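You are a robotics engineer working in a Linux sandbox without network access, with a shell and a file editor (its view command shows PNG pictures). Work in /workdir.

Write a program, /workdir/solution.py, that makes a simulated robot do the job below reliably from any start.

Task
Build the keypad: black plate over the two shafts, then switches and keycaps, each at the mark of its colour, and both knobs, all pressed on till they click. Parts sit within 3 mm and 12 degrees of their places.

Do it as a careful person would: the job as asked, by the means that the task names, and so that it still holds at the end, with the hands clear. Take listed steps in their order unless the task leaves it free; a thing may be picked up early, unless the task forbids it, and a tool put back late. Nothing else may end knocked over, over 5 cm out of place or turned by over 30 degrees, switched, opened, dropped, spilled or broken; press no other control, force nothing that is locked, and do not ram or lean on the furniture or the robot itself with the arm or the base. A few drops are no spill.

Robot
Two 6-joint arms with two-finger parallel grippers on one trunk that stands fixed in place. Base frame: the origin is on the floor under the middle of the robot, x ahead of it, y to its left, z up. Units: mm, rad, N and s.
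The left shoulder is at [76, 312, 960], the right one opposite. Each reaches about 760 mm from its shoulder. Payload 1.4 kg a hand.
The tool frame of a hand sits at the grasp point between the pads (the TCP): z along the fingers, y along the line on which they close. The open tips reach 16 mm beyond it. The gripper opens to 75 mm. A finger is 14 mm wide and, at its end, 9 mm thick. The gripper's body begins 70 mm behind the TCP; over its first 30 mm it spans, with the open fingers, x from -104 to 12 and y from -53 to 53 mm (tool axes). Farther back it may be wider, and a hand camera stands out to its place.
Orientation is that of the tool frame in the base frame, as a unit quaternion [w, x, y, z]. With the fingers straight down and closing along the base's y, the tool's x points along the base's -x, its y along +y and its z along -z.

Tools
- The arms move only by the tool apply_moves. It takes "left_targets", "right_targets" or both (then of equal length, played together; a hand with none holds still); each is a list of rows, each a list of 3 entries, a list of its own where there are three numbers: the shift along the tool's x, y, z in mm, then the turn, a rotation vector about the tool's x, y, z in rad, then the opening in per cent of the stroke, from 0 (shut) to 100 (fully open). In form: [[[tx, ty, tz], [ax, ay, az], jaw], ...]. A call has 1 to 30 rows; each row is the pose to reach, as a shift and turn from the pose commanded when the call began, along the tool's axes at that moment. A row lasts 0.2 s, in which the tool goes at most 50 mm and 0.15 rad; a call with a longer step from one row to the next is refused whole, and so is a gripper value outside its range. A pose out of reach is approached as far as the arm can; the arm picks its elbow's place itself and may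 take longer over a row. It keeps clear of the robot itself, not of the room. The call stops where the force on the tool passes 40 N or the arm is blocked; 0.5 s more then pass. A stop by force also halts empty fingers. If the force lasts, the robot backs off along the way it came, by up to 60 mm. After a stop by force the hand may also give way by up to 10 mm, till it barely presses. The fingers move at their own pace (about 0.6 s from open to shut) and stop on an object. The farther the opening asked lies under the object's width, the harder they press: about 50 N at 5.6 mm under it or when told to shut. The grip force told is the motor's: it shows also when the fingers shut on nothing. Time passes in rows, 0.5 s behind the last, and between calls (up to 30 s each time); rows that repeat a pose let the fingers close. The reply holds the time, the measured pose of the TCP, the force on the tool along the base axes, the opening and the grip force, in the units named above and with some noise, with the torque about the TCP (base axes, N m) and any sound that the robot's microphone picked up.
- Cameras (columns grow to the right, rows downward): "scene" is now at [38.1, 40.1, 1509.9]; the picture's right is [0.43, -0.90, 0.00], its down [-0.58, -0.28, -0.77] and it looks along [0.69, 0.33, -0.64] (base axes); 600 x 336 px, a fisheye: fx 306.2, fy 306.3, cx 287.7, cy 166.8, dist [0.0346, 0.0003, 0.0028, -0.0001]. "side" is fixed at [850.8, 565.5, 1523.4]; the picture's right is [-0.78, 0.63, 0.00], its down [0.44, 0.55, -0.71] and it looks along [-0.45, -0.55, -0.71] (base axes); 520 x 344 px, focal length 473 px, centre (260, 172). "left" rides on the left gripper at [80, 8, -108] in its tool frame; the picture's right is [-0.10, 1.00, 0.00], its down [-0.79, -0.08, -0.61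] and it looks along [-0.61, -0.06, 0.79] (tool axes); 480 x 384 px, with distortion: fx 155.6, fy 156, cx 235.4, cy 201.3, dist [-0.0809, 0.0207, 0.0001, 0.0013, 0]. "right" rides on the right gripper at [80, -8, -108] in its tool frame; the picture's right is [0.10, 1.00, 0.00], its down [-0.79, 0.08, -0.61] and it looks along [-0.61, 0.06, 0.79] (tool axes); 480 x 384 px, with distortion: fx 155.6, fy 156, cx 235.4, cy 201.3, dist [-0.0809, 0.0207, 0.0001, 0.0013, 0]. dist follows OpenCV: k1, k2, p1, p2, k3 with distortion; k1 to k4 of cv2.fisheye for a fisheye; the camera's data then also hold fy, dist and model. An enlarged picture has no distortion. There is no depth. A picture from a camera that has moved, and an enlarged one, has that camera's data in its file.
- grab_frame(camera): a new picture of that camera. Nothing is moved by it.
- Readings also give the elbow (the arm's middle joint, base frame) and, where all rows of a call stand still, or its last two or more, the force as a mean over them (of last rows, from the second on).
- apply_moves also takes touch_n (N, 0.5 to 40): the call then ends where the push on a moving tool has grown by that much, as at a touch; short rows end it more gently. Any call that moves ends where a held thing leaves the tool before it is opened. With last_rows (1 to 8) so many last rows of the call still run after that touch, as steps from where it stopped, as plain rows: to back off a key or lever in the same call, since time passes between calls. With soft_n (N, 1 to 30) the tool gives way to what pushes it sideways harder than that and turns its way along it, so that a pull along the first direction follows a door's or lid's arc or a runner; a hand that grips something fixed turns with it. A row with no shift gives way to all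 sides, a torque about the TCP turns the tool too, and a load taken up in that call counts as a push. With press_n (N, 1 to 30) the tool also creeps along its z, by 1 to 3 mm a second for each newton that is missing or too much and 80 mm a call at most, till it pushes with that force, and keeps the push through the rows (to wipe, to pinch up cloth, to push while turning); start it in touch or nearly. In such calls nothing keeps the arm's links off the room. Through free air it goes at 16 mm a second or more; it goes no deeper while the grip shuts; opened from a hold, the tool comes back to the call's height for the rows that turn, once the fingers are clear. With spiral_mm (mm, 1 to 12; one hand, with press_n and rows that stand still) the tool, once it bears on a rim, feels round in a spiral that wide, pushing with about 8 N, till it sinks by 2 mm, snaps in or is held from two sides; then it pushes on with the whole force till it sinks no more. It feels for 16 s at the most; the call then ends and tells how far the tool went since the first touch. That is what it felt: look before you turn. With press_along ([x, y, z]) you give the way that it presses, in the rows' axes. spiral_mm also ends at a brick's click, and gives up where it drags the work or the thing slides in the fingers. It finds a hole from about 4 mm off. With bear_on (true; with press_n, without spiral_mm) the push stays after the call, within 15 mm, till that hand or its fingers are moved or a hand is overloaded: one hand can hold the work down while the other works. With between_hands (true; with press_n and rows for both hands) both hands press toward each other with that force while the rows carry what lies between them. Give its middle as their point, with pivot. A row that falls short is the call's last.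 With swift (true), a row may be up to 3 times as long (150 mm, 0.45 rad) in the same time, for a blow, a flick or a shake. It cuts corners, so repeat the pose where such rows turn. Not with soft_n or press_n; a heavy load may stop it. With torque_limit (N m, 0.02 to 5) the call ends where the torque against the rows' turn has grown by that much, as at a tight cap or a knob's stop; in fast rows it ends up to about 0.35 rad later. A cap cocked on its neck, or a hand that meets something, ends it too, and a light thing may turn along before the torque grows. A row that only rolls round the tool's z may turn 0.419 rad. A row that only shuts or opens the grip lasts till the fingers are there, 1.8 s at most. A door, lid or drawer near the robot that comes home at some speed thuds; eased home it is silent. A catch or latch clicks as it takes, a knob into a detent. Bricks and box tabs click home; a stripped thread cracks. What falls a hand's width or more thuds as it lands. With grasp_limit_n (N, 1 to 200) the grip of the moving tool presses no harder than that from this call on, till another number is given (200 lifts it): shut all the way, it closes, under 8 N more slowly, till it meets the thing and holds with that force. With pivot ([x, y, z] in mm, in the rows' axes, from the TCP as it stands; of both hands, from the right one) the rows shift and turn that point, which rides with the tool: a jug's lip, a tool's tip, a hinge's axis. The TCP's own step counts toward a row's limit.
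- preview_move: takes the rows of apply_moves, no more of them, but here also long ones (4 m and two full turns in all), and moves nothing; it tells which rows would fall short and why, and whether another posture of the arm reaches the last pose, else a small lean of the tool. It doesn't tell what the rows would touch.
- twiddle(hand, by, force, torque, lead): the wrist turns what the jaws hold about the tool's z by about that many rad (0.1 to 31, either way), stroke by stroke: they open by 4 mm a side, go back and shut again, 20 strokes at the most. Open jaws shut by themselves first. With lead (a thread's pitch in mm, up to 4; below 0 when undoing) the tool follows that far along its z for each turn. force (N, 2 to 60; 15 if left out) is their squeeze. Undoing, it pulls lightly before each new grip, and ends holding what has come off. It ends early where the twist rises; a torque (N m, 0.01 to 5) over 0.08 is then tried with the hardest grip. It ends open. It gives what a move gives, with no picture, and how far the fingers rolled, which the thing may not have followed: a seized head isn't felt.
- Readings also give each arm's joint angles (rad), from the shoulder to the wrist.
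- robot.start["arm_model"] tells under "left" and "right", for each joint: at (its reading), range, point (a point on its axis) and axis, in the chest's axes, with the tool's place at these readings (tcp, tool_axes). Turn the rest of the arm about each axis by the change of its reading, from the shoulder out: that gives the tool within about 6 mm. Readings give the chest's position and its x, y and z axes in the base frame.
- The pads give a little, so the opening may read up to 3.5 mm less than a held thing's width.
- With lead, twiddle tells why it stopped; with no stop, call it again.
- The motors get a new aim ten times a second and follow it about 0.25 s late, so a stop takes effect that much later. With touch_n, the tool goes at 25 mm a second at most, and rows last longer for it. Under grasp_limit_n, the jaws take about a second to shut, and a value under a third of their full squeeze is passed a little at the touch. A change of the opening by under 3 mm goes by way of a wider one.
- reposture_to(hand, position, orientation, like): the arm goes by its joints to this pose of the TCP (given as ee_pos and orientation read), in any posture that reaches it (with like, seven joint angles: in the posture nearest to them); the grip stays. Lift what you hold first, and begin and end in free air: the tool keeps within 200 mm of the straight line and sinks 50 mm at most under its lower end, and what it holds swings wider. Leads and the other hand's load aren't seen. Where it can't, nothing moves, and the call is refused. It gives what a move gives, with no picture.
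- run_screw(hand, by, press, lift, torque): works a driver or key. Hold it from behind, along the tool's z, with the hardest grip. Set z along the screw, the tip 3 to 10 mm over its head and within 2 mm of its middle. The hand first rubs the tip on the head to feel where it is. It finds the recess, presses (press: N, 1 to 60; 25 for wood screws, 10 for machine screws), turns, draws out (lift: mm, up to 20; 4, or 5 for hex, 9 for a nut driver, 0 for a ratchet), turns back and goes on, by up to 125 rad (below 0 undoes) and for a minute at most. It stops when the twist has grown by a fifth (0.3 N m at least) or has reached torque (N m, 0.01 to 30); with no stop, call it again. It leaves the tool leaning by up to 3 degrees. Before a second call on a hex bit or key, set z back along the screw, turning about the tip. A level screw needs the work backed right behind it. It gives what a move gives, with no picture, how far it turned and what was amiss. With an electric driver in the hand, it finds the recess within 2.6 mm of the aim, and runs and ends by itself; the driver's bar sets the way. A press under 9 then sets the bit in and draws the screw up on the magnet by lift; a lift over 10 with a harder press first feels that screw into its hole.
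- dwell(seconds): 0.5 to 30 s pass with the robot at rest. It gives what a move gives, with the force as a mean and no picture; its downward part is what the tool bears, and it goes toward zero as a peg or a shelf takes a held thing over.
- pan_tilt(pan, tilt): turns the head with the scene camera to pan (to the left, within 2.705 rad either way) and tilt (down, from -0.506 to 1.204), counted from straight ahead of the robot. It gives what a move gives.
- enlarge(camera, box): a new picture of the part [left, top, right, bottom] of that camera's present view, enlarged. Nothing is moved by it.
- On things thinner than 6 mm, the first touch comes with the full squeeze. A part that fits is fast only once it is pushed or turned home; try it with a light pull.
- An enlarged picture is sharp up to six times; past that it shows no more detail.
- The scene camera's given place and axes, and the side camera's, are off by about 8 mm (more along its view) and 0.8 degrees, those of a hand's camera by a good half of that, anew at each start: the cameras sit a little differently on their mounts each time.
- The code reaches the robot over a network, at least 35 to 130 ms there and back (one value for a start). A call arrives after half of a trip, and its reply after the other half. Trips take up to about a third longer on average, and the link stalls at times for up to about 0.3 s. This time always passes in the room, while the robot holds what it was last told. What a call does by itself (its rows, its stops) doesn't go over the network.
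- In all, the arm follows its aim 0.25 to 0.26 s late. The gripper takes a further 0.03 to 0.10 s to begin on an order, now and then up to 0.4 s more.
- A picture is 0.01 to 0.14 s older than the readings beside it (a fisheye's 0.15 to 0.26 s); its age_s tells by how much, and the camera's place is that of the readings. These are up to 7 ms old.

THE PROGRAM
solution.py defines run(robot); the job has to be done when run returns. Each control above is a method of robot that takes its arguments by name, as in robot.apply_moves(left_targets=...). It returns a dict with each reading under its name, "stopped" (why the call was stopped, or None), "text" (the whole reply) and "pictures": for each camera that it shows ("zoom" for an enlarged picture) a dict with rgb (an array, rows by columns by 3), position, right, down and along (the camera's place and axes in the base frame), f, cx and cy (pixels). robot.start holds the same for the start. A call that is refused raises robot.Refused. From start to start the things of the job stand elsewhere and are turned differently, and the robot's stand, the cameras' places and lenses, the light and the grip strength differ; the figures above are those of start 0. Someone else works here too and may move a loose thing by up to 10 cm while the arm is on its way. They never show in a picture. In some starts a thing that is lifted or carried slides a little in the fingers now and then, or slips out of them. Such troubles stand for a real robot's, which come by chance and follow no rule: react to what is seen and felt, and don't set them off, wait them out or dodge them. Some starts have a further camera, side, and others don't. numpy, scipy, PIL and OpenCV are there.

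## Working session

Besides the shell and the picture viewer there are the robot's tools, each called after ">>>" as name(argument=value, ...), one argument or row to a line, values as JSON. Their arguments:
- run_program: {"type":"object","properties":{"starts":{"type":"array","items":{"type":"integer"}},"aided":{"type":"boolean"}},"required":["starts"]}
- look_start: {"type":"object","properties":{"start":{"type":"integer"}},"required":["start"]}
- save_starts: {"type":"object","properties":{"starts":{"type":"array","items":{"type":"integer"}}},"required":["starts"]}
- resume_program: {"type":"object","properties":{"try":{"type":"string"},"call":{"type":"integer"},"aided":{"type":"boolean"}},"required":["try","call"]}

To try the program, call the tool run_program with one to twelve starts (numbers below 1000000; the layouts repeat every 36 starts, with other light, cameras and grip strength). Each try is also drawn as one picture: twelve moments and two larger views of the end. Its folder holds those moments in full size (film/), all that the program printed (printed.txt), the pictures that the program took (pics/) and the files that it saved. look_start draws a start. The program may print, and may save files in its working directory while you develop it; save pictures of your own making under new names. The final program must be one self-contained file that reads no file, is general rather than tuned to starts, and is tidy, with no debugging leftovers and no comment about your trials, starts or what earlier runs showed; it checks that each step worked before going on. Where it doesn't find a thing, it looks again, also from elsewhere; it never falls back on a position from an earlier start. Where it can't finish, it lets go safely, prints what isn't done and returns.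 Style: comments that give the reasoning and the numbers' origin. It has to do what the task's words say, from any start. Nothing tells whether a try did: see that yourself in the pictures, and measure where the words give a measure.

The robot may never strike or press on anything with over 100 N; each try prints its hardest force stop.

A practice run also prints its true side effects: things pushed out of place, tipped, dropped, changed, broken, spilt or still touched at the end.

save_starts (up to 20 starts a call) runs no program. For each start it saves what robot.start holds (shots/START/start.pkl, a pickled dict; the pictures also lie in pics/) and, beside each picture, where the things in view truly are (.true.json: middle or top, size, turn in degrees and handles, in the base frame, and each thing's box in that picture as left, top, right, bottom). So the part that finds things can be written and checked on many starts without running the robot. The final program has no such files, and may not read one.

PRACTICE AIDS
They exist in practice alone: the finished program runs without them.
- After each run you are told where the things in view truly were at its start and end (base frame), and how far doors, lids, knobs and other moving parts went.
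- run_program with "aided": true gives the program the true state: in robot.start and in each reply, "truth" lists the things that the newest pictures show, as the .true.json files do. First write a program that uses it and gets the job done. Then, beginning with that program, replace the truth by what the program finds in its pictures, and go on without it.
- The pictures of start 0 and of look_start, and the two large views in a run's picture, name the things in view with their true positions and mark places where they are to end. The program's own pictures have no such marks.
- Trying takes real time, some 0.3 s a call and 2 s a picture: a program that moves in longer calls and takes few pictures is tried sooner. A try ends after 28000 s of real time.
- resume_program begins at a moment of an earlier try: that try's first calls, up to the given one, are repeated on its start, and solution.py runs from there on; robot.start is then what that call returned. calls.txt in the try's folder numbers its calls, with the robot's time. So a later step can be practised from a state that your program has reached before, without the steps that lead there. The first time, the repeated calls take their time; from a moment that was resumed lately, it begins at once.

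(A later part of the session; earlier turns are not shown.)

```bash
cd /workdir && sed -n 330,627p src/h_work.py
```

```text
        moved = to_vector(inverse(guess) @ pose)
        if share < 0.5 or np.linalg.norm(moved[3:]) > 2.5 or abs(moved[1]) > 4 * DEG:
            # Between the pads it can only shift and pitch. A knob's top tells little of its distance.
            spread = (roll, 0.1, 0.02, 2, 0.5, 0.5 if part.kind == "knob" else 2)
            nip = carry(inverse(load.gripped), (0, 0, PAD_END - 4))[0]
            starts = [guess @ shift(nip + x) @ turn("y", pitch * DEG) @ shift(-nip)
                      for x in (-5, 0, 5) for pitch in (-14, -7, 0, 7, 14)]
            slid, better = max((track(part.shape, start, [view], [arm.fingers(), *others], spread, (4, 2, 1, 0.6))
                                for start in starts), key=lambda fit: fit[1])
            log("  slid?", pv(inverse(pose) @ slid), better)  # DBG
            if better > max(share + 0.05, 0.7) and TILTS[0] < tilt_of(inverse(slid) @ arm.pose) < TILTS[-2]:
                pose, share, load.gripped = slid, better, inverse(arm.pose) @ slid
        if share < 0.45:
            raise Setback(f"the {part.name} sits badly in the fingers")
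        load.held = inverse(arm.pose) @ pose

    def let_go(self, gap):
        arm, part = self.load.arm, self.load.part
        part.pose = level_off(self.load.pose)
        arm.grip(arm.opening + gap + 1)
        self.load = None
        arm.line(arm.within_reach(shift(z=35) @ arm.pose), 10)

    def put_down(self):
        arm, part = self.load.arm, self.load.part
        cost, hand = Planner(self.bench, self.arms, part, self.failures).lay_down(arm, self.load.held)
        if cost == np.inf:
            raise Setback(f"there is no free place for the {part.name}")
        self.travel(arm, shift(z=25) @ hand)
        arm.line(shift(z=6) @ hand, 8)
        arm.feel(hand)
        self.let_go(TAKE_GAP)

    # -------------------------------------------------------------- fitting a part

    def bring(self, seat):
        """Carries the held part over its seat, and after the case if that has been moved."""
        load, bench = self.load, self.bench
        arm, part = load.arm, load.part
        for _ in range(3):
            before = bench.case
            self.travel(arm, load.hand_for(shift(z=part.entry + 32) @ before @ seat))
            try:
                self.see_case(arm)
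                if distance(bench.case, before) < 12:
                    return seat
                self.stale = True
            except Setback:
                self.survey()
            planner = Planner(bench, self.arms, part, self.failures)
            cost, seat = planner.seat_for(arm, inverse(load.held))
            if cost > planner.best_seat(*planner.best_fitter())[0] + RELAY:
                raise Setback(f"the case has been moved, and the {part.name} needs another grip")
        raise Setback("the case cannot be made out from the hand")

    def see_seat(self, seat):
        """The held part's seat in the base frame. A switch goes by its hole in the plate, which
        has 1 mm of play."""
        arm, bench = self.load.arm, self.bench
        view = self.see_case(arm)
        if self.load.part.kind != "switch":
            return bench.case @ seat
        others = [*self.in_the_way(arm), *bench.fitted()[1:]]
        plate, share = track(bench.plate.shape, bench.case, [view], others,
                             (0.001, 0.001, 0.01, 0.7, 0.7, 0.05), (2, 1, 0.6))
        log("  plate", pv(inverse(bench.case) @ plate), share)  # DBG
        return (plate if share > 0.5 else bench.case) @ seat

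    def hover(self, seat, place, rim, heights, bound):
        """Steers the held part to just over the rim of its seat, looking after each move.
        Gives the seat's pose, or None if the part is not in line with it."""
        load = self.load
        for attempt in range(4):
            for height in heights:
                load.arm.line(load.hand_for(shift(z=rim + height) @ place), 4)
                place = self.see_seat(seat)
                log("  MISS", load.part.name, pv(shift(z=-rim) @ inverse(place) @ load.pose))  # DBG
                # Already in: pulling it out again might lift the case.
                if load.clicked or load.offsets(place)[:, 2].max() < rim - 2.5:
                    return place
            if load.astray(place) < bound * (1 + 0.3 * attempt):
                return place
        return None

    def try_seat(self, seat, rim, heights, bound):
        """Lines the part up and dabs it at its seat till it goes in. Gives how high over it it stays."""
        load = self.load
        place = self.hover(seat, self.see_seat(seat), rim, heights, bound)
        if place is None:
            return np.inf
        # Half of the error that is left is chance, so half is corrected.
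        lead = (load.pose - place)[:2, 3] / 2
        for dab in range(4):
            # 3 N is enough for the part to go in, and too little to wrench it if it has missed.
            # It lifts off again only when the aim is 15 mm over the rim.
            if not load.clicked:
                load.arm.press(load.hand_for(shift(*lead, -2) @ place), 3, dab and rim + 17)
            if load.clicked:
                self.see_case(load.arm); log("  ON", load.part.name, pv(inverse(self.bench.case @ seat) @ load.pose))  # DBG
                return 0.0
            place = self.see_seat(seat)
            log("  TOUCH", load.part.name, pv(inverse(place) @ load.pose))  # DBG
            high = (load.pose - place)[2, 3]
            if load.part.kind == "knob" and 2 < abs(high - rim) < rim / 2:
                load.stands(rim - high)
            if abs(high - rim) > min(rim / 2, 5) or load.astray(place) > 6:
                break
            # Friction makes one dab land within 0.5 mm of the last, so the miss can be led.
            lead -= 0.8 * (load.pose - place)[:2, 3]
        return high

    def insert(self, seat):
        """Brings the held part to its seat and pushes it on; lets go only once it is on."""
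        load, bench = self.load, self.bench
        arm, part = load.arm, load.part
        seat = self.bring(seat)
        # One camera is least sure along its line of sight, so later tries aim nearer and farther.
        for ahead in (0, 0, 1.2, -1.2, 2.4, -2.4):
            arm.line(load.hand_for(shift(z=part.entry + 14) @ bench.case @ seat), 8)
            self.see_load()
            # Fingertips that stand out under the plate meet the case before it does.
            floor = -min(0, carry(inverse(load.held), hand_points(arm.opening))[:, 2].min()) * (part.kind == "plate")
            high = self.try_seat(seat @ shift(ahead), part.entry, (7, 2.5), 1.2)
            if high > (part.entry + floor) / 2:
                continue
            if part.kind == "plate":
                # On the shafts it has 2 mm of play, but over their collars, 4.5 mm high, only 1.
                for _ in range(4):
                    if high > floor + 2.5 or high > 2.5 and load.astray(bench.case @ seat) > 0.9:
                        high = self.try_seat(seat, max(COLLAR, floor), (2,), 0.7)
            else:
                # The catches take up to 10 N, and the joints' friction may eat 5.
                for force in (10, 16):
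                    if not load.clicked:
                        arm.press(load.hand_for(shift(z=-2) @ bench.case @ seat), force)
                        self.see_case(arm); log("  ON2", part.name, pv(inverse(bench.case @ seat) @ load.pose), load.clicked)  # DBG
                if part.kind == "keycap" and not load.clicked:
                    # So it is not over the stem but on it, 3 mm high.
                    load.stands(np.clip(3 - high, 0, 3))
                    continue
            return self.leave(seat)
        raise Setback(f"the {part.name} does not go on")

    def leave(self, seat):
        arm, part = self.load.arm, self.load.part
        arm.ease()
        part.placed, part.clicked = True, self.load.clicked
        self.let_go(LEAVE_GAP)
        self.finish(arm, part, seat)

    def see_seated(self, arm, part, seat):
        """How far the part is from its seat, as a pose; None if it is not there at all."""
        bench = self.bench
        self.see_case(arm)
        place = part.nearest(bench.case @ part.seat, bench.case @ seat)
        others = bench.scenery(part)
        pose, share, view = self.see_part(arm, part, place, (0.02, 0.02, 0.02, 1, 1, 2), (5, 3, 1.5, 0.6), others)
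        error, bare = inverse(place) @ pose, False
        if part.kind == "keycap":
            # A bare switch has the same colour and much of the same outline, so that is tried too.
            switch = bench.switch_under(part)
            others = [arm.fingers(), *(other for other in others if other[0] is not switch.shape)]
            bare = track(switch.shape, bench.case @ switch.seat, [view], others,
                         (0.02, 0.02, 0.02, 1, 1, 1), (1.5, 0.6))[1] > 0.7
        log("  CHECK", part.name, pv(error), share, bare)  # DBG
        return error if share > 0.35 and not bare and np.hypot(*error[:2, 3]) < 3.5 else None

    def finish(self, arm, part, seat):
        """Checks the part in its seat, and presses on it with shut fingers until it is home."""
        heading, tilt = heading_of(arm.pose), tilt_of(arm.pose)
        for push, force in enumerate((10, 16, None)):
            error = self.see_seated(arm, part, seat)
            if error is None:
                part.placed, part.pose = False, None
                break
            # The plate has no catch: it is home when it lies flat after a push. So, after two,
            # is a part whose click went unheard.
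            high = carry(error, part.shape.corners)[:, 2].max() - part.top
            if part.clicked or push >= (1 if part.kind == "plate" else 2) and high < 2:
                part.home = True
                return
            if force:
                # The pads' lowest edge bears on the middle of the part's top, or of the plate's near part.
                hand = hand_pose((0, 0, 0), heading, tilt)
                edge = np.copysign(PAD_HALF - 2, tilt) * ramp(abs(tilt), 0, 8 * DEG)
                along = np.clip(carry(inverse(self.bench.case), arm.pose[:3, 3])[0], -50, 50) * (part.kind == "plate")
                top = carry(self.bench.case @ part.seat, (along, 0, part.top + error[2, 3]))
                hand[:3, 3] = top - carry(hand, (edge, 0, PAD_END))
                clicks = arm.clicks
                arm.line(shift(z=8) @ hand, 8, 0)
                arm.line(shift(z=3) @ hand, 3)
                arm.press(shift(z=-2) @ hand, force)
                arm.ease()
                arm.line(arm.within_reach(shift(z=25) @ hand), 10)
                part.clicked = arm.clicks > clicks
        raise Setback(f"the {part.name} does not sit in its place")

    def visit(self, part, height):
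        """Brings an empty hand over a part's seat. Gives the arm and the seat as it faces it."""
        planner = Planner(self.bench, [arm for arm in self.arms if arm.calibrated], part, self.failures)
        arm, grip = planner.best_fitter()
        seat = planner.best_seat(arm, grip)[1]
        if seat is None:
            raise Setback("the case is out of reach")
        self.travel(arm, shift(z=height) @ self.bench.case @ level_off(seat) @ grip.pose, Arm.STROKE)
        return arm, seat

    # -------------------------------------------------------------- the whole job

    def fit(self, part):
        if self.stale or part.pose is None and not part.placed:
            self.survey()
        if part.placed:
            arm, seat = self.visit(part, 40)
            return self.finish(arm, part, seat)
        self.find(part)
        for _ in range(8):
            arm, hand, seat = Planner(self.bench, self.arms, part, self.failures).plan()
            if not arm.calibrated:
                self.calibrate(arm, 5)
                continue
            try:
                if not self.take(arm, part, hand):
                    continue
                if seat is not None:
                    return self.insert(seat)
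                self.put_down()
            except Setback:
                self.failures.append((arm, arm.pose))
                raise
        raise Setback(f"the {part.name} does not come within reach")

    def recover(self):
        """Empties a hand that a setback has left holding something."""
        load = self.load
        if not load:
            return
        if load.lost:
            self.load = None
        elif load.clicked:
            self.leave(load.part.seat)
        else:
            self.survey()
            self.put_down()

    def ready(self, part):
        """Whether what lies under the part is on."""
        if part.kind == "keycap":
            return self.bench.switch_under(part).home
        return part.kind == "plate" or self.bench.plate.home

    def attempt(self, step, *arguments):
        """Runs a step; after a setback, the table has to be looked at anew."""
        try:
            step(*arguments)
            return True
        except Setback as setback:
            log("SETBACK", str(setback))  # DBG
            print(f"Setback: {setback}.")
            self.stale = True
            return False

    def fit_all(self):
        for part in self.bench.parts:
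            for _ in range(5):
                if self.attempt(self.recover) and not part.home and self.ready(part):
                    self.attempt(self.fit, part)

    def inspect(self):
        """Looks at the keycaps and knobs once more. If anything has ever popped off, all of them
        are to get another push, which goes through to the switches."""
        parts = [part for part in self.bench.parts if part.home and part.kind in ("keycap", "knob")]
        arm, _ = self.visit(self.bench.plate, 75)
        for part in parts:
            if any(arm.pops for arm in self.arms) or self.see_seated(arm, part, part.seat) is None:
                part.home = part.clicked = False

    def build(self):
        if any(self.attempt(self.begin) for _ in range(3)):
            self.fit_all()
            if not self.load and not self.attempt(self.inspect) and self.attempt(self.survey):
                self.attempt(self.inspect)
            self.fit_all()

    def wind_up(self):
        """Leaves the hands empty and clear of the work, and tells what is not done."""
        if not any(self.attempt(self.recover) for _ in range(3)) and self.load:
            self.attempt(self.let_go, TAKE_GAP)
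        for arm in self.arms:
            any(self.attempt(self.park, arm) for _ in range(2))
        left = [part.name for part in self.bench.parts if not part.home] if self.bench else ["all of the keypad"]
        print(f"Not done: {', '.join(left)}." if left else "The keypad is built.")


def run(robot):
    builder = Builder(robot)
    builder.build()
    builder.wind_up()
```

```bash
cd /workdir && cat src/d_arm.py
```

```text
# ------------------------------------------------------------------ the arms

def camera_pose(picture):
    pose = shift(*picture["position"])
    axes = np.array([picture["right"], picture["down"], picture["along"]]).T
    pose[:3, :3] = Rotation.from_matrix(axes).as_matrix()
    return pose


def box_round(lens, local):
    """The box of a hand camera's picture that holds these points (camera's frame), up to the
    sharp six times enlarged."""
    local = np.array(local, float)
    local[:, 2] = np.maximum(local[:, 2], 0.4 * np.hypot(local[:, 0], local[:, 1]))
    matrix = np.array([[lens["f"], 0, lens["cx"]], [0, lens["fy"], lens["cy"]], [0, 0, 1]])
    pixels = cv2.projectPoints(local[None], np.zeros(3), np.zeros(3), matrix, np.array(lens["dist"], float))[0]
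    size = np.array(lens["rgb"].shape[1::-1], float)
    pixels = pixels.reshape(-1, 2).clip(0, size)
    half = size / 2 * np.clip((np.ptp(pixels, axis=0) / size).max(), 1 / 6, 1)
    middle = np.clip((pixels.min(0) + pixels.max(0)) / 2, half, size - half)
    return [int(round(value)) for value in (*(middle - half), *(middle + half))]


def hand_pose(position, heading, tilt):
    """Fingers down but leaning by tilt toward heading, closing level; the camera trails."""
    return upright(position, heading) @ turn("y", np.pi - tilt)


def heading_of(hand):
    return yaw_of(hand) + np.pi


def tilt_of(hand):
    return np.arctan2(-hand[2, 0], -hand[2, 2])


class Arm:
    """One arm. Its poses are true ones: the read pose, put right by the joints' offsets."""

    # Lengths and ranges from robot.start["arm_model"]: azimuth, shoulder, elbow (0 is
    # straight), pitch, yaw, roll. The azimuth is kept to the front and the arm's own side.
    UPPER, FORE, WRIST, BEND = 264.0, 252.3, 73.6, 0.2402
    LOW = np.array([-1.9, -1.536, 0.0, -1.536, -1.536, -2.059])
    HIGH = np.array([1.9, 2.059, 2.814, 1.536, 1.536, 2.059])
    TO_TCP = shift(44, 0, 166.6)
    STROKE = 75.0
    # The joints' springs in N mm/rad, from the torque read against their lag under a push.
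    STIFFNESS = np.array([80, 90, 80, 20, 20, 20]) * 1e3

    def __init__(self, robot, hand):
        self.robot, self.hand = robot, hand
        self.side = 1 if hand == "left" else -1
        self.root = np.array(robot.start["chest position"]) + (60, 300 * self.side, 0)
        self.offsets = np.zeros(6)
        self.jaw = self.STROKE
        self.calibrated = False
        self.clicks = self.pops = 0
        self.aim = None
        self.note(robot.start)
        self.lens = robot.start["pictures"][hand]
        self.given_mount = self.mount = inverse(self.read) @ camera_pose(self.lens)

    def note(self, reply):
        w, x, y, z = reply[f"{self.hand}_orientation"]
        self.read = shift(*reply[f"{self.hand}_ee_pos"])
        self.read[:3, :3] = Rotation.from_quat([x, y, z, w]).as_matrix()
        self.opening = reply[f"{self.hand}_grip_width"]
        self.push = reply[f"{self.hand}_wrist_force"][2]
        self.force = np.r_[reply[f"{self.hand}_wrist_force"], reply[f"{self.hand}_wrist_torque"]]  # DBG
        return reply

    def call(self, control, **arguments):
        try:
            reply = control(**arguments)
        except self.robot.Refused as refusal:
            raise Setback(f"a call was refused: {refusal}") from refusal
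        # A part snaps as it catches, and pops if it is pulled off again.
        heard = str(reply.get("heard"))
        self.pops += heard.count("pop")
        self.clicks += heard.count("snap") + heard.count("click") - heard.count("pop")
        if reply.get("heard") and "pictures" in reply and "zoom" in (reply["pictures"] or {}): log("HEARD in look", heard)  # DBG
        return reply

    def forward(self, joints):
        azimuth, shoulder, elbow, pitch, yaw, roll = joints
        return (upright(self.root, azimuth) @ shift(20) @ turn("y", shoulder) @ shift(z=self.UPPER)
                @ turn("y", elbow) @ shift(z=self.FORE) @ turn("y", pitch + self.BEND)
                @ shift(z=self.WRIST) @ turn("x", -yaw) @ turn("z", roll) @ self.TO_TCP)

    def solve(self, pose):
        """The joint angles for a pose, and how many mm the arm is short of full stretch."""
        wrist = pose[:3, 3] - pose[:3, :3] @ self.TO_TCP[:3, 3] - self.root
        azimuth = np.arctan2(wrist[1], wrist[0])
        axes = turn("z", -azimuth)[:3, :3] @ pose[:3, :3]
        slope = np.arctan2(axes[0, 2], axes[2, 2]) % (2 * np.pi)
        out = np.hypot(wrist[0], wrist[1]) - 20 - self.WRIST * np.sin(slope)
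        high = wrist[2] - self.WRIST * np.cos(slope)
        span = np.hypot(out, high)
        elbow = np.arccos(np.clip((span ** 2 - self.UPPER ** 2 - self.FORE ** 2)
                                  / (2 * self.UPPER * self.FORE), -1, 1))
        shoulder = np.arctan2(out, high) - np.arctan2(self.FORE * np.sin(elbow),
                                                      self.UPPER + self.FORE * np.cos(elbow))
        joints = [azimuth, shoulder, elbow, slope - shoulder - elbow - self.BEND,
                  np.arcsin(np.clip(axes[1, 2], -1, 1)), np.arctan2(axes[1, 0], axes[1, 1])]
        return np.array(joints), self.UPPER + self.FORE - span

    def strain(self, pose):
        """A cost for a pose near the arm's limits; infinite beyond them. The command has to lie
        up to 10 mm and 3 degrees past the pose, to make up for sag and friction."""
        joints, slack = self.solve(pose)
        joints -= self.offsets
        room = np.delete(np.minimum(joints - self.LOW, self.HIGH - joints), 2).min()
        room = min(room, self.HIGH[2] - joints[2])
        if slack < 4 or room < 0.05:
            return np.inf
        return 2 * ramp(slack, 25, 4) ** 2 + ramp(room, 0.2, 0.05) ** 2

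    def within_reach(self, pose, margin=14):
        """The pose, or one near it: margin mm short of a straight arm, with all joints in range."""
        for _ in range(3):
            lacking = max(0, margin - self.solve(pose)[1])
            pose = shift(*lacking * unit((self.root - pose[:3, 3]) * (1, 1, 0))) @ pose
        joints = self.solve(pose)[0] - self.offsets
        return self.forward(joints.clip(self.LOW + 0.04, self.HIGH - 0.04) + self.offsets)

    def offset(self, pose, offsets):
        joints = self.solve(pose)[0]
        return self.forward(joints + offsets) @ inverse(self.forward(joints)) @ pose

    @property
    def pose(self):
        return self.offset(self.read, self.offsets)

    @property
    def aimed(self):
        return self.pose if self.aim is None else self.offset(self.aim, self.offsets)

    def as_read(self, pose):
        """What the motors will read at a true pose; the second pass takes out the first's error."""
        read = self.offset(pose, -self.offsets)
        return read @ inverse(self.offset(read, self.offsets)) @ pose

    def rows(self, steps, jaw):
        return {f"{self.hand}_targets": [[step[3:].tolist(), step[:3].tolist(), 100 * jaw / self.STROKE]
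                                         for step in steps]}

    def send(self, steps):
        reply = self.note(self.call(self.robot.apply_moves, **self.rows(steps, self.jaw)))
        log("  call", self.hand, len(steps), "at", self.pose[:3, 3], "F", np.array(reply[f"{self.hand}_wrist_force"]), self.opening, remarks(reply), end="")  # DBG
        return reply

    def follow(self, poses, jaw=None, pressing=False):
        """Runs through the poses, a row each. The rows count from the commanded pose, but are
        reckoned from the read one: so every call also makes up for the sag that has built up.
        While the tool bears on something they are reckoned from the aim, lest the push build up.
        False if a row was out of reach, which ends the move."""
        self.jaw = self.jaw if jaw is None else float(np.clip(jaw, 0, self.STROKE))
        origin, reads = self.read if self.aim is None else self.aim, [self.as_read(pose) for pose in poses]
        self.aim = None
        for first in range(0, len(reads), 30):
            rows = reads[first:first + 30]
            reply = self.send([to_vector(inverse(origin) @ read) for read in rows])
            origin = rows[-1]
            log("     miss", pv(shift(*(self.read[:3, 3] - origin[:3, 3])) @ from_vector(np.r_[to_vector(inverse(origin) @ self.read)[:3], 0, 0, 0])))  # DBG
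            if pressing: keep("press", (self.hand, origin, self.read, self.force))  # DBG
            if reply["stopped"]:
                raise Setback(f"the {self.hand} arm stopped: {reply['stopped']}")
            if "out of reach" in reply["text"]:
                return False
        # In free air, friction shows as a push of 4 N at the most.
        blocked = self.push > 5 and self.read[2, 3] > origin[2, 3] + 1
        self.aim = origin if pressing or blocked else None
        return True

    def line(self, goal, pace=30.0, jaw=None):
        """A straight move at pace mm a row, and one more row to settle."""
        self.follow([*straight(self.aimed, goal, pace), goal], jaw)

    def press(self, goal, force, hop=0):
        """Goes gently to goal, by way of a point hop mm over it, and aims past it as far as it
        takes to push down with this force. Aiming straight down would also shove outward, as
        shoulder and elbow give way. At over 4 mm a row the touch would be a knock."""
        joints = self.solve(goal)[0]
        levers = np.array([self.forward(joints + 1e-3 * step)[2, 3] - goal[2, 3] for step in np.eye(6)]) / 1e-3
        aim = self.forward(joints - force * levers / self.STIFFNESS)
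        if hop:
            top = self.within_reach(shift(z=hop) @ goal, 4)
            lead = [*straight(self.aimed, top, 15), top, *straight(top, goal, 3)]
        else:
            lead = straight(self.pose, goal, 3) if self.aim is None else [self.aimed]
        self.follow([*lead, *straight(lead[-1], aim, 4), aim], pressing=True)

    def feel(self, goal):
        """Lowers the hand to a touch near goal: till it pushes clearly, or pushes a little and
        5 mm more bring it no lower. Gives its pose there; the links bend by 0.15 mm a newton."""
        for depth in range(4, 35, 5):
            before = self.pose[2, 3]
            self.press(shift(z=-depth) @ goal, 0.5)
            if self.push > 8 or depth > 4 and self.push > 3.5 and self.pose[2, 3] > before - 1:
                touch = shift(z=0.15 * self.push) @ self.pose
                self.ease()
                return touch
        raise Setback(f"the {self.hand} hand finds nothing under it")

    def ease(self):
        """Takes the push back without moving: a sideways pull of a few N levers a keycap off."""
        self.line(shift(z=-1) @ self.pose, 8)

    def swing(self, start, goal):
        """Poses from start to goal by even turns of the joints, which stay in range that way.
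        Where that would dip under the straight line, they are raised to it."""
        first, last = self.solve(self.as_read(start))[0], self.solve(self.as_read(goal))[0]
        for count in itertools.count(2):
            poses = []
            for part in np.linspace(0, 1, count + 1):
                eased = part - 0.5 * np.sin(2 * np.pi * part) / (2 * np.pi)
                pose = self.forward(first + eased * (last - first) + self.offsets)
                pose[2, 3] = max(pose[2, 3], start[2, 3] + eased * (goal[2, 3] - start[2, 3]))
                poses.append(self.within_reach(pose, 4))
            poses[0], poses[-1] = start, goal
            steps = np.array([to_vector(inverse(a) @ b) for a, b in zip(poses, poses[1:])])
            # A row may go 50 mm and 0.15 rad.
            if np.linalg.norm(steps[:, 3:], axis=1).max() < 44 and np.linalg.norm(steps[:, :3], axis=1).max() < 0.135:
                return poses[1:]

    def allowed(self, pose, jaw):
        """Whether the robot lets the hand come down to a pose; it keeps it off its own body."""
        top = self.within_reach(shift(z=max(0, self.root[2] - pose[2, 3])) @ pose)
        steps = [to_vector(inverse(self.read) @ self.as_read(row)) for row in [*self.swing(self.pose, top)[:-1][::4], top, pose]]
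        reply = self.call(self.robot.preview_move, **self.rows(steps, jaw))
        log("  allowed?", pose[:3, 3], reply["text"][:200])  # DBG
        return "body" not in reply["text"]

    def grip(self, jaw):
        """Moves the fingers alone. The least shift in the rows would jolt the joints."""
        self.jaw = float(np.clip(jaw, 0, self.STROKE))
        self.send([np.zeros(6)] * 4)

    def look(self, points):
        """A view from the hand's camera that holds these points."""
        local = carry(inverse(self.pose @ self.mount), points)
        picture = self.call(self.robot.enlarge, camera=self.hand, box=box_round(self.lens, local))["pictures"]["zoom"]
        # The arm has gone on settling since its last reply.
        self.read = camera_pose(picture) @ inverse(self.given_mount)
        return View(picture, self.pose @ self.mount)

    def fingers(self):
        return finger_shape(self.opening), self.pose

    def see_fingertips(self):
        """The camera's place on the gripper as the open fingertips show it: (share, mount)."""
        view = self.look(carry(self.pose, box_corners((2, -55, -19), (8, 55, 18))))
        tips, share = track(finger_shape(self.STROKE), self.pose, [view], [],
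                            (0.002, 0.002, 0.008, 6, 6, 6), (9, 5, 2, 1, 0.6))
        log("tips", pv(inverse(self.pose) @ tips), share, sketch(view, finger_shape(75), tips, sc=1))  # DBG
        return share, inverse(tips) @ view.pose

    def fit_offsets(self, sights, known, doubt):
        """Fits the joints' offsets to sights of the case: (read pose, case in the camera's frame).
        Gives the case's pose, a small turn for the camera's mount, and the worst miss in mm."""
        def misses(x):
            case, tweak = upright(x[6:9], x[9]), from_vector(np.r_[x[10:], 0, 0, 0])
            return np.array([to_vector(inverse(case) @ self.offset(read, x[:6]) @ tweak @ self.mount @ seen)
                             for read, seen in sights])

        # A sight is good to 0.3 degrees and, as the arm bends, to 1.5 mm. The shoulder and elbow
        # read within a degree, the wrist within three, and the mount is turned by half a degree.
        expected = np.r_[np.zeros(6), known[:3, 3], yaw_of(known), 0, 0, 0]
        spread = np.r_[0.01, 0.015, 0.015, 0.05, 0.05, 0.05, doubt, doubt, doubt, doubt / 500, 0.008, 0.008, 0.008]
        x = least_squares(lambda x: np.r_[(misses(x) / np.repeat((0.005, 1.5), 3)).ravel(), (x - expected) / spread],
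                          expected, x_scale=spread).x
        self.offsets = x[:6]
        log("cal", x[:6] / DEG, x[6:9], x[9] / DEG, x[10:] / DEG, abs(misses(x)[:, 3:]).max(), abs(misses(x)[:, :3]).max() / DEG)  # DBG
        return upright(x[6:9], x[9]), from_vector(np.r_[x[10:], 0, 0, 0]), abs(misses(x)[:, 3:]).max()
```

```bash
cd /workdir && cat src/f_bench.py src/g_plan.py
```

```text
# ------------------------------------------------------------------ what is known of the table

# The beam that carries the arms. A hand comes from above, so it counts down to the floor.
BEAM = np.eye(4), (-200, -436, 0), (163, 436, 863)
# Unknown things near the work, such as folded glasses, are taken to be this high.
CLUTTER_HEIGHT = 42.0
REST_HEIGHT = 12.0


def box_distance(points, pose, low, high):
    local = carry(inverse(pose), points)
    beyond = np.maximum(low - local, local - high)
    return np.linalg.norm(beyond.clip(0), axis=-1) + beyond.max(-1).clip(None, 0)


class Bench:
    """The case, the parts, and whatever else the hands must keep clear of."""

    def __init__(self, case, order):
        self.case, self.order = level_off(case), order
        self.level = case[2, 3] - CASE_HEIGHT
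        self.parts = keypad_parts(order)
        self.plate = self.parts[0]
        self.rest = None
        self.ground = np.zeros((0, 2), np.float32)
        self.mistakes = []
        self.clutter = None

    def switch_under(self, keycap):
        return next(part for part in self.parts if part.name == f"{keycap.paint} switch")

    def fitted(self, without=None):
        return [(part.shape, self.case @ part.seat) for part in self.parts if part.placed and part is not without]

    def scenery(self, without=None):
        """The shapes that may hide something, with their poses."""
        loose = [(part.shape, part.pose) for part in self.parts
                 if not part.placed and part.pose is not None and part is not without]
        return [(case_shape(self.order), self.case), *self.fitted(without), *loose]

    def boxes(self, without=None):
        boxes = [BEAM, (self.case, CASE_LOW, CASE_HIGH)]
        boxes += [(self.case, (x - 4, -4, 0), (x + 4, 4, 16)) for x in SHAFT_X]
        boxes += [(pose, shape.corners.min(0), shape.corners.max(0)) for shape, pose in self.scenery(without)[1:]]
        if self.rest is not None:
            boxes += [(self.rest, (x - 5, -24, -REST_HEIGHT), (x + 5, 24, 0)) for x in (-60, 60)]
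        return boxes

    def room(self, points, boxes):
        """How far each point is from the nearest thing."""
        gaps = np.min([box_distance(points, *box) for box in boxes], axis=0)
        if self.clutter is None:
            return gaps
        view, spaces = self.clutter
        feet = np.c_[points[:, :2], np.full(len(points), self.level)]
        columns, rows = view.pixels(feet).astype(int).clip(0, view.size - 1).T
        return np.minimum(gaps, np.maximum(spaces[rows, columns], points[:, 2] - self.level - CLUTTER_HEIGHT))

    def map_clutter(self, view):
        """Whatever is neither wood nor a known thing. Glare pales the wood and shade darkens it,
        but only other things are both paler and darker."""
        hue, saturation, value = cv2.cvtColor(view.rgb / 255, cv2.COLOR_RGB2HSV).transpose(2, 0, 1)
        mask = ((saturation < 0.45) | (abs(hue - 26) > 16)
                | (saturation < 0.72) & (value < 0.6 * np.median(value))).astype(np.uint8)
        for pose, low, high in self.boxes():
            corners = carry(pose, box_corners(np.subtract(low, 7), np.add(high, 7)))
            cv2.fillConvexPoly(mask, cv2.convexHull(view.pixels(corners).astype(np.int32)), 0)
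        mask = cv2.morphologyEx(mask, cv2.MORPH_OPEN, np.ones((3, 3)))
        millimetres = (view.eye[2] - self.level) / view.focal
        self.clutter = view, cv2.distanceTransform(1 - mask, cv2.DIST_L2, 3) * millimetres - 2

    def sightings(self, view, part, others):
        """Where in the view the part may be: (score, pose)."""
        # The marks and the parts already fitted have the same paints.
        taken = [carry(self.case, (x, MARK_Y, 0)) for x in SOCKET_X]
        taken += [carry(self.case @ other.seat, (0, 0, other.middle)) for other in self.parts if other.placed]
        taken += [carry(self.case, (x, 0, 0)) for x in SOCKET_X]
        found = []
        for blob in patches_of(view, part, self.level):
            if distance(blob, self.case) > 550 or any(
                    np.linalg.norm(view.at_height(blob[:3, 3], point[2]) - point) < 7 for point in taken):
                continue
            local = carry(inverse(self.case), view.at_height(blob[:3, 3], self.case[2, 3] + part.middle))
            if (local[:2] > CASE_LOW[:2]).all() and (local[:2] < CASE_HIGH[:2]).all():
                level, play = self.case[2, 3] + 2, 5
            elif part.kind == "plate":
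                level, play = self.level + REST_HEIGHT / 2, 8
            else:
                level, play = self.level, 3
            pose, share = recognise(view, part, blob, level, others, play)
            if all(name != part.name or distance(pose, place) > 20 for name, place in self.mistakes):
                # The parts are laid out round the case; a look-alike far off is less likely one.
                found.append((share - 0.5 * ramp(distance(pose, self.case), 350, 550), pose))
        return found

    def identify(self, view, parts, others, least):
        """Gives each of these parts the best place that no other part has."""
        seen = {part.name: self.sightings(view, part, others) for part in parts}
        claims = [(score, part, pose) for part in parts for score, pose in seen[part.name]]
        for score, part, pose in sorted(claims, key=lambda claim: -claim[0]):
            if score > least and part.pose is None and all(
                    other.placed or other.pose is None or distance(other.pose, pose) > 13 for other in self.parts):
                part.pose = pose
                log("found", part.name, pv(pose), score)  # DBG
        if self.rest is None and self.plate.pose is not None and not self.plate.placed:
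            self.rest = level_off(self.plate.pose)
        # The table is convex, so it is known to reach as far as any of the things has stood.
        places = [self.case, *(part.pose for part in parts if part.pose is not None
                               and distance(part.pose, self.case) < 400)]
        self.ground = np.vstack([self.ground, [pose[:2, 3] for pose in places]]).astype(np.float32)

    def free_spots(self, part, rank):
        """Places on the table with room for the part and the fingers, the lowest in rank first."""
        hull = cv2.convexHull(self.ground)
        low, high = self.ground.min(0), self.ground.max(0)
        grid = [(x, y, self.level) for x in np.arange(low[0], high[0], 10) for y in np.arange(low[1], high[1], 10)
                if cv2.pointPolygonTest(hull, (float(x), float(y)), True) > -10]
        grid = np.array(grid).reshape(-1, 3)
        room = self.room(grid + 5 * UP, self.boxes(part))
        spots = []
        for index in np.argsort([rank(point) + 6 * max(0, 50 - gap) for point, gap in zip(grid, room)]):
            if room[index] > 28 and box_distance(grid[index], *BEAM) > 110 and all(np.linalg.norm(grid[index] - spot) > 45 for spot in spots):
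                spots.append(grid[index])
        return spots


# ------------------------------------------------------------------ choosing arm and grip

# The fingers lean forward to reach far. Beyond 54 degrees the camera would meet the table,
# and at -30 the gripper's body comes as near to it.
TILTS = np.array([-30, -20, -10, 0, 8, 15, 22, 28, 33, 38, 42, 46, 49, 52, 54]) * DEG
# The fingers open this much wider than a part to take it, and to let it go in its seat.
TAKE_GAP, LEAVE_GAP = 9.0, 4.0
# The cost of putting a part down and taking it again, against 1 for a lean of 38 degrees.
RELAY = 2.5
# Friction holds a part in pads that are this far from square to it.
LEAN, SKEW = 10 * DEG, 20 * DEG


@functools.cache
def hand_points(opening):
    """Points over the fingers, the gripper's body and the camera, in the tool frame."""
    sections = ((PAD_END, -7, 9), (8, -7, 9), (0, -14, 9), (-15, -26, 9), (-32, -47, 14), (-49, -68, 21))
    fingers = [(x, side * (opening / 2 + out), z) for z, back, thick in sections
               for x in np.linspace(back, PAD_HALF, 3) for out in (0, thick) for side in (-1, 1)]
    body = itertools.product(np.linspace(-104, 12, 5), np.linspace(-53, 53, 5), (-70, -100))
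    return np.array([*fingers, *body, *box_corners((69, -19, -119), (91, 19, -97))])


class Grip:
    """A way to hold a standing part: the hand's pose in its frame, heading along its x.
    With skew or lean the pads are not square to its sides."""

    def __init__(self, part, tilt, along=0.0, skew=0.0, lean=0.0):
        # The pads' lowest corner lies behind the part's axis by so much that the patch which they
        # cover is centred on it. Leaning, they go lower, so that both bear.
        hand = hand_pose((0, 0, 0), 0, tilt)
        side = PAD_HALF if tilt >= 0 else -PAD_HALF
        corner = np.array([-side * ramp(abs(tilt), 45 * DEG, 0), 0, part.low])
        self.pose = (shift(along, 0, -part.width / 2 * abs(np.sin(lean))) @ turn("z", skew) @ turn("x", lean)
                     @ shift(*corner - carry(hand, (side, 0, PAD_END))) @ hand)
        self.opening = part.width * (np.cos(skew) + abs(np.sin(skew))) + TAKE_GAP
        self.cost = 1.5 * (skew != 0) + 1.5 * (lean != 0) + abs(along) / 40


class Planner:
    """Weighs the ways to get one part to its seat."""

    def __init__(self, bench, arms, part, failures):
        self.bench, self.arms, self.part, self.failures = bench, arms, part, failures
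        self.boxes = bench.boxes(part)
        self.best_seat = functools.cache(lambda arm, grip: self.seat_for(arm, grip.pose))
        # The plate can also be held toward its ends, which may be all that a hand can get at.
        ways = itertools.product((0, -45, 45, -80, 80), (0, -LEAN, LEAN)) if part.kind == "plate" else [(0, 0)]
        self.grips = [Grip(part, tilt, along, lean=lean) for along, lean in ways for tilt in TILTS]

    def cost(self, arm, hand, opening, boxes, load=np.zeros((0, 3))):
        cost = max(arm.strain(hand), arm.strain(shift(z=15) @ hand))
        if cost == np.inf:
            return cost
        room = self.bench.room(np.vstack([carry(hand, hand_points(opening)), load]), boxes).min()
        # The camera has to see the part too.
        sight = carry(hand, np.linspace((0, 0, 10), arm.mount[:3, 3], 12)[2:])
        hidden = ramp(self.bench.room(sight, boxes).min(), 3, -5)
        tried = sum(other is arm and distance(hand, pose) < 25 and np.trace(inverse(pose) @ hand) > 3.9
                    for other, pose in self.failures)
        return (cost + ((tilt_of(hand) - 12 * DEG) / (26 * DEG)) ** 2 + 2 * hidden + 1.5 * tried
                + ramp(room, 6, 1) + 2 * max(0, 1 - room))

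    def seat_for(self, arm, grip):
        """The cheapest pose for the part at its seat, with the hand so placed on it: (cost, seat)."""
        part, case = self.part, self.bench.case
        # Here the fingertips are meant to come close to the case and the plate.
        boxes = [box for box in self.boxes if box[2][0] < 80 or box is BEAM]
        boxes.append((case, CASE_LOW, np.subtract(CASE_HIGH, (0, 0, 8))))
        # The flatter the hand, the flatter the camera's view of the case.
        flat = 6 * ramp(tilt_of(grip), 28 * DEG, 46 * DEG)
        seats = [(0, seat) for seat in part.turned(part.seat)]
        if part.kind == "plate":
            # Its holes are 4 mm wider than the shafts, so it also goes on with one edge raised.
            seats += [(1.5, seat @ shift(z=5) @ turn("x", side * LEAN)) for _, seat in seats for side in (-1, 1)]
        best = (np.inf, None)
        for extra, seat in seats:
            hand = case @ seat @ grip
            cost = extra + flat + self.cost(arm, hand, part.width + LEAVE_GAP, boxes)
            if cost < best[0]:
                # The case is measured best with its marks in sight.
                others = [(finger_shape(part.width), hand), (part.shape, case @ seat), *self.bench.fitted()]
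                marks = carry(case, [(x, MARK_Y, 0) for x in SOCKET_X])
                cost += 1 - in_sight(marks, (hand @ arm.mount)[:3, 3], others).mean()
                best = min(best, (cost, seat), key=lambda option: option[0])
        return best

    def best_fitter(self):
        """The arm and the grip that suit the seat best."""
        return min(itertools.product(self.arms, self.grips[:len(TILTS)]), key=lambda way: self.best_seat(*way)[0])

    def grasps(self, pose, grips):
        """(cost, arm, grip, hand) for the ways to take the part from this pose, the cheapest first."""
        ways = [(arm, grip, turned @ grip.pose) for arm in self.arms for grip in grips for turned in self.part.turned(pose)]
        ways = [(grip.cost + self.cost(arm, hand, grip.opening, self.boxes), arm, grip, hand) for arm, grip, hand in ways]
        return sorted((way for way in ways if way[0] < np.inf), key=lambda way: way[0])

    def first_allowed(self, ways):
        """The cheapest of these ways; near the beam, the robot has the last word."""
        for way in sorted(ways, key=lambda way: way[0])[:40]:
            cost, arm, grip, hand = way
            if cost < np.inf and (box_distance(hand[:3, 3], *BEAM) > 110 or arm.allowed(hand, grip.opening)):
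                return way
        return np.inf, None, None, None

    def to_seat(self, grasps):
        return [(cost + self.best_seat(arm, grip)[0], arm, grip, hand) for cost, arm, grip, hand in grasps]

    def lay_down(self, arm, held):
        """The best pose in which to put the held part on the table: (cost, hand)."""
        part = self.part
        if part.kind == "plate" and self.bench.rest is not None:
            hands = [pose @ inverse(held) for pose in part.turned(self.bench.rest)]
            return min(((self.cost(arm, hand, part.width + TAKE_GAP, self.boxes), hand) for hand in hands),
                       key=lambda option: option[0])
        fitter, _ = self.best_fitter()
        # Both hands work best some 350 mm from their shoulders.
        spots = self.bench.free_spots(part, lambda spot: max(abs(np.hypot(*(spot - other.root)[:2]) - 350)
                                                             for other in (arm, fitter)))
        best = (np.inf, None)
        for spot in spots[:6]:
            ahead = np.arctan2(*(spot - arm.root)[1::-1])
            poses = [upright(spot, ahead + turned * DEG) for turned in range(-180, 180, 15)]
            costs = [self.cost(arm, pose @ inverse(held), part.width + TAKE_GAP, self.boxes,
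                               carry(pose, part.shape.edges[0][::4])) for pose in poses]
            for index in np.argsort(costs)[:1 if part.kind == "knob" else 4]:
                if costs[index] + 0.5 < best[0]:
                    onward = self.to_seat(self.grasps(poses[index], self.grips))
                    cost = costs[index] + min((way[0] for way in onward), default=np.inf)
                    best = min(best, (cost, poses[index] @ inverse(held)), key=lambda option: option[0])
        return best

    def plan(self):
        """The arm, its pose on the part, and the seat; or no seat, where the part is to be
        put down elsewhere first."""
        part = self.part
        grasps = self.grasps(part.pose, self.grips)
        cost, arm, grip, hand = self.first_allowed(self.to_seat(grasps))
        # The plate has no better place to lie than its rest.
        if cost > RELAY and part.kind != "plate":
            if part.turns == 4:
                grasps += self.grasps(part.pose, [Grip(part, tilt, skew=skew) for tilt in TILTS for skew in (-SKEW, SKEW)])
            first, helper, _, grasp = self.first_allowed(grasps)
            if cost > first + RELAY and cost > first + RELAY + self.lay_down(helper, inverse(grasp) @ part.pose)[0]:
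                log("plan relay", part.name, helper.hand, tilt_of(grasp) / DEG, first, "direct", cost)  # DBG
                return helper, grasp, None
        if cost == np.inf:
            raise Setback(f"no hand can bring the {part.name} to its seat")
        log("plan", part.name, arm.hand, tilt_of(hand) / DEG, cost, "seat", self.best_seat(arm, grip)[0], pv(self.best_seat(arm, grip)[1]), grip.pose[0, 3], grip.cost)  # DBG
        return arm, hand, self.best_seat(arm, grip)[1]
```

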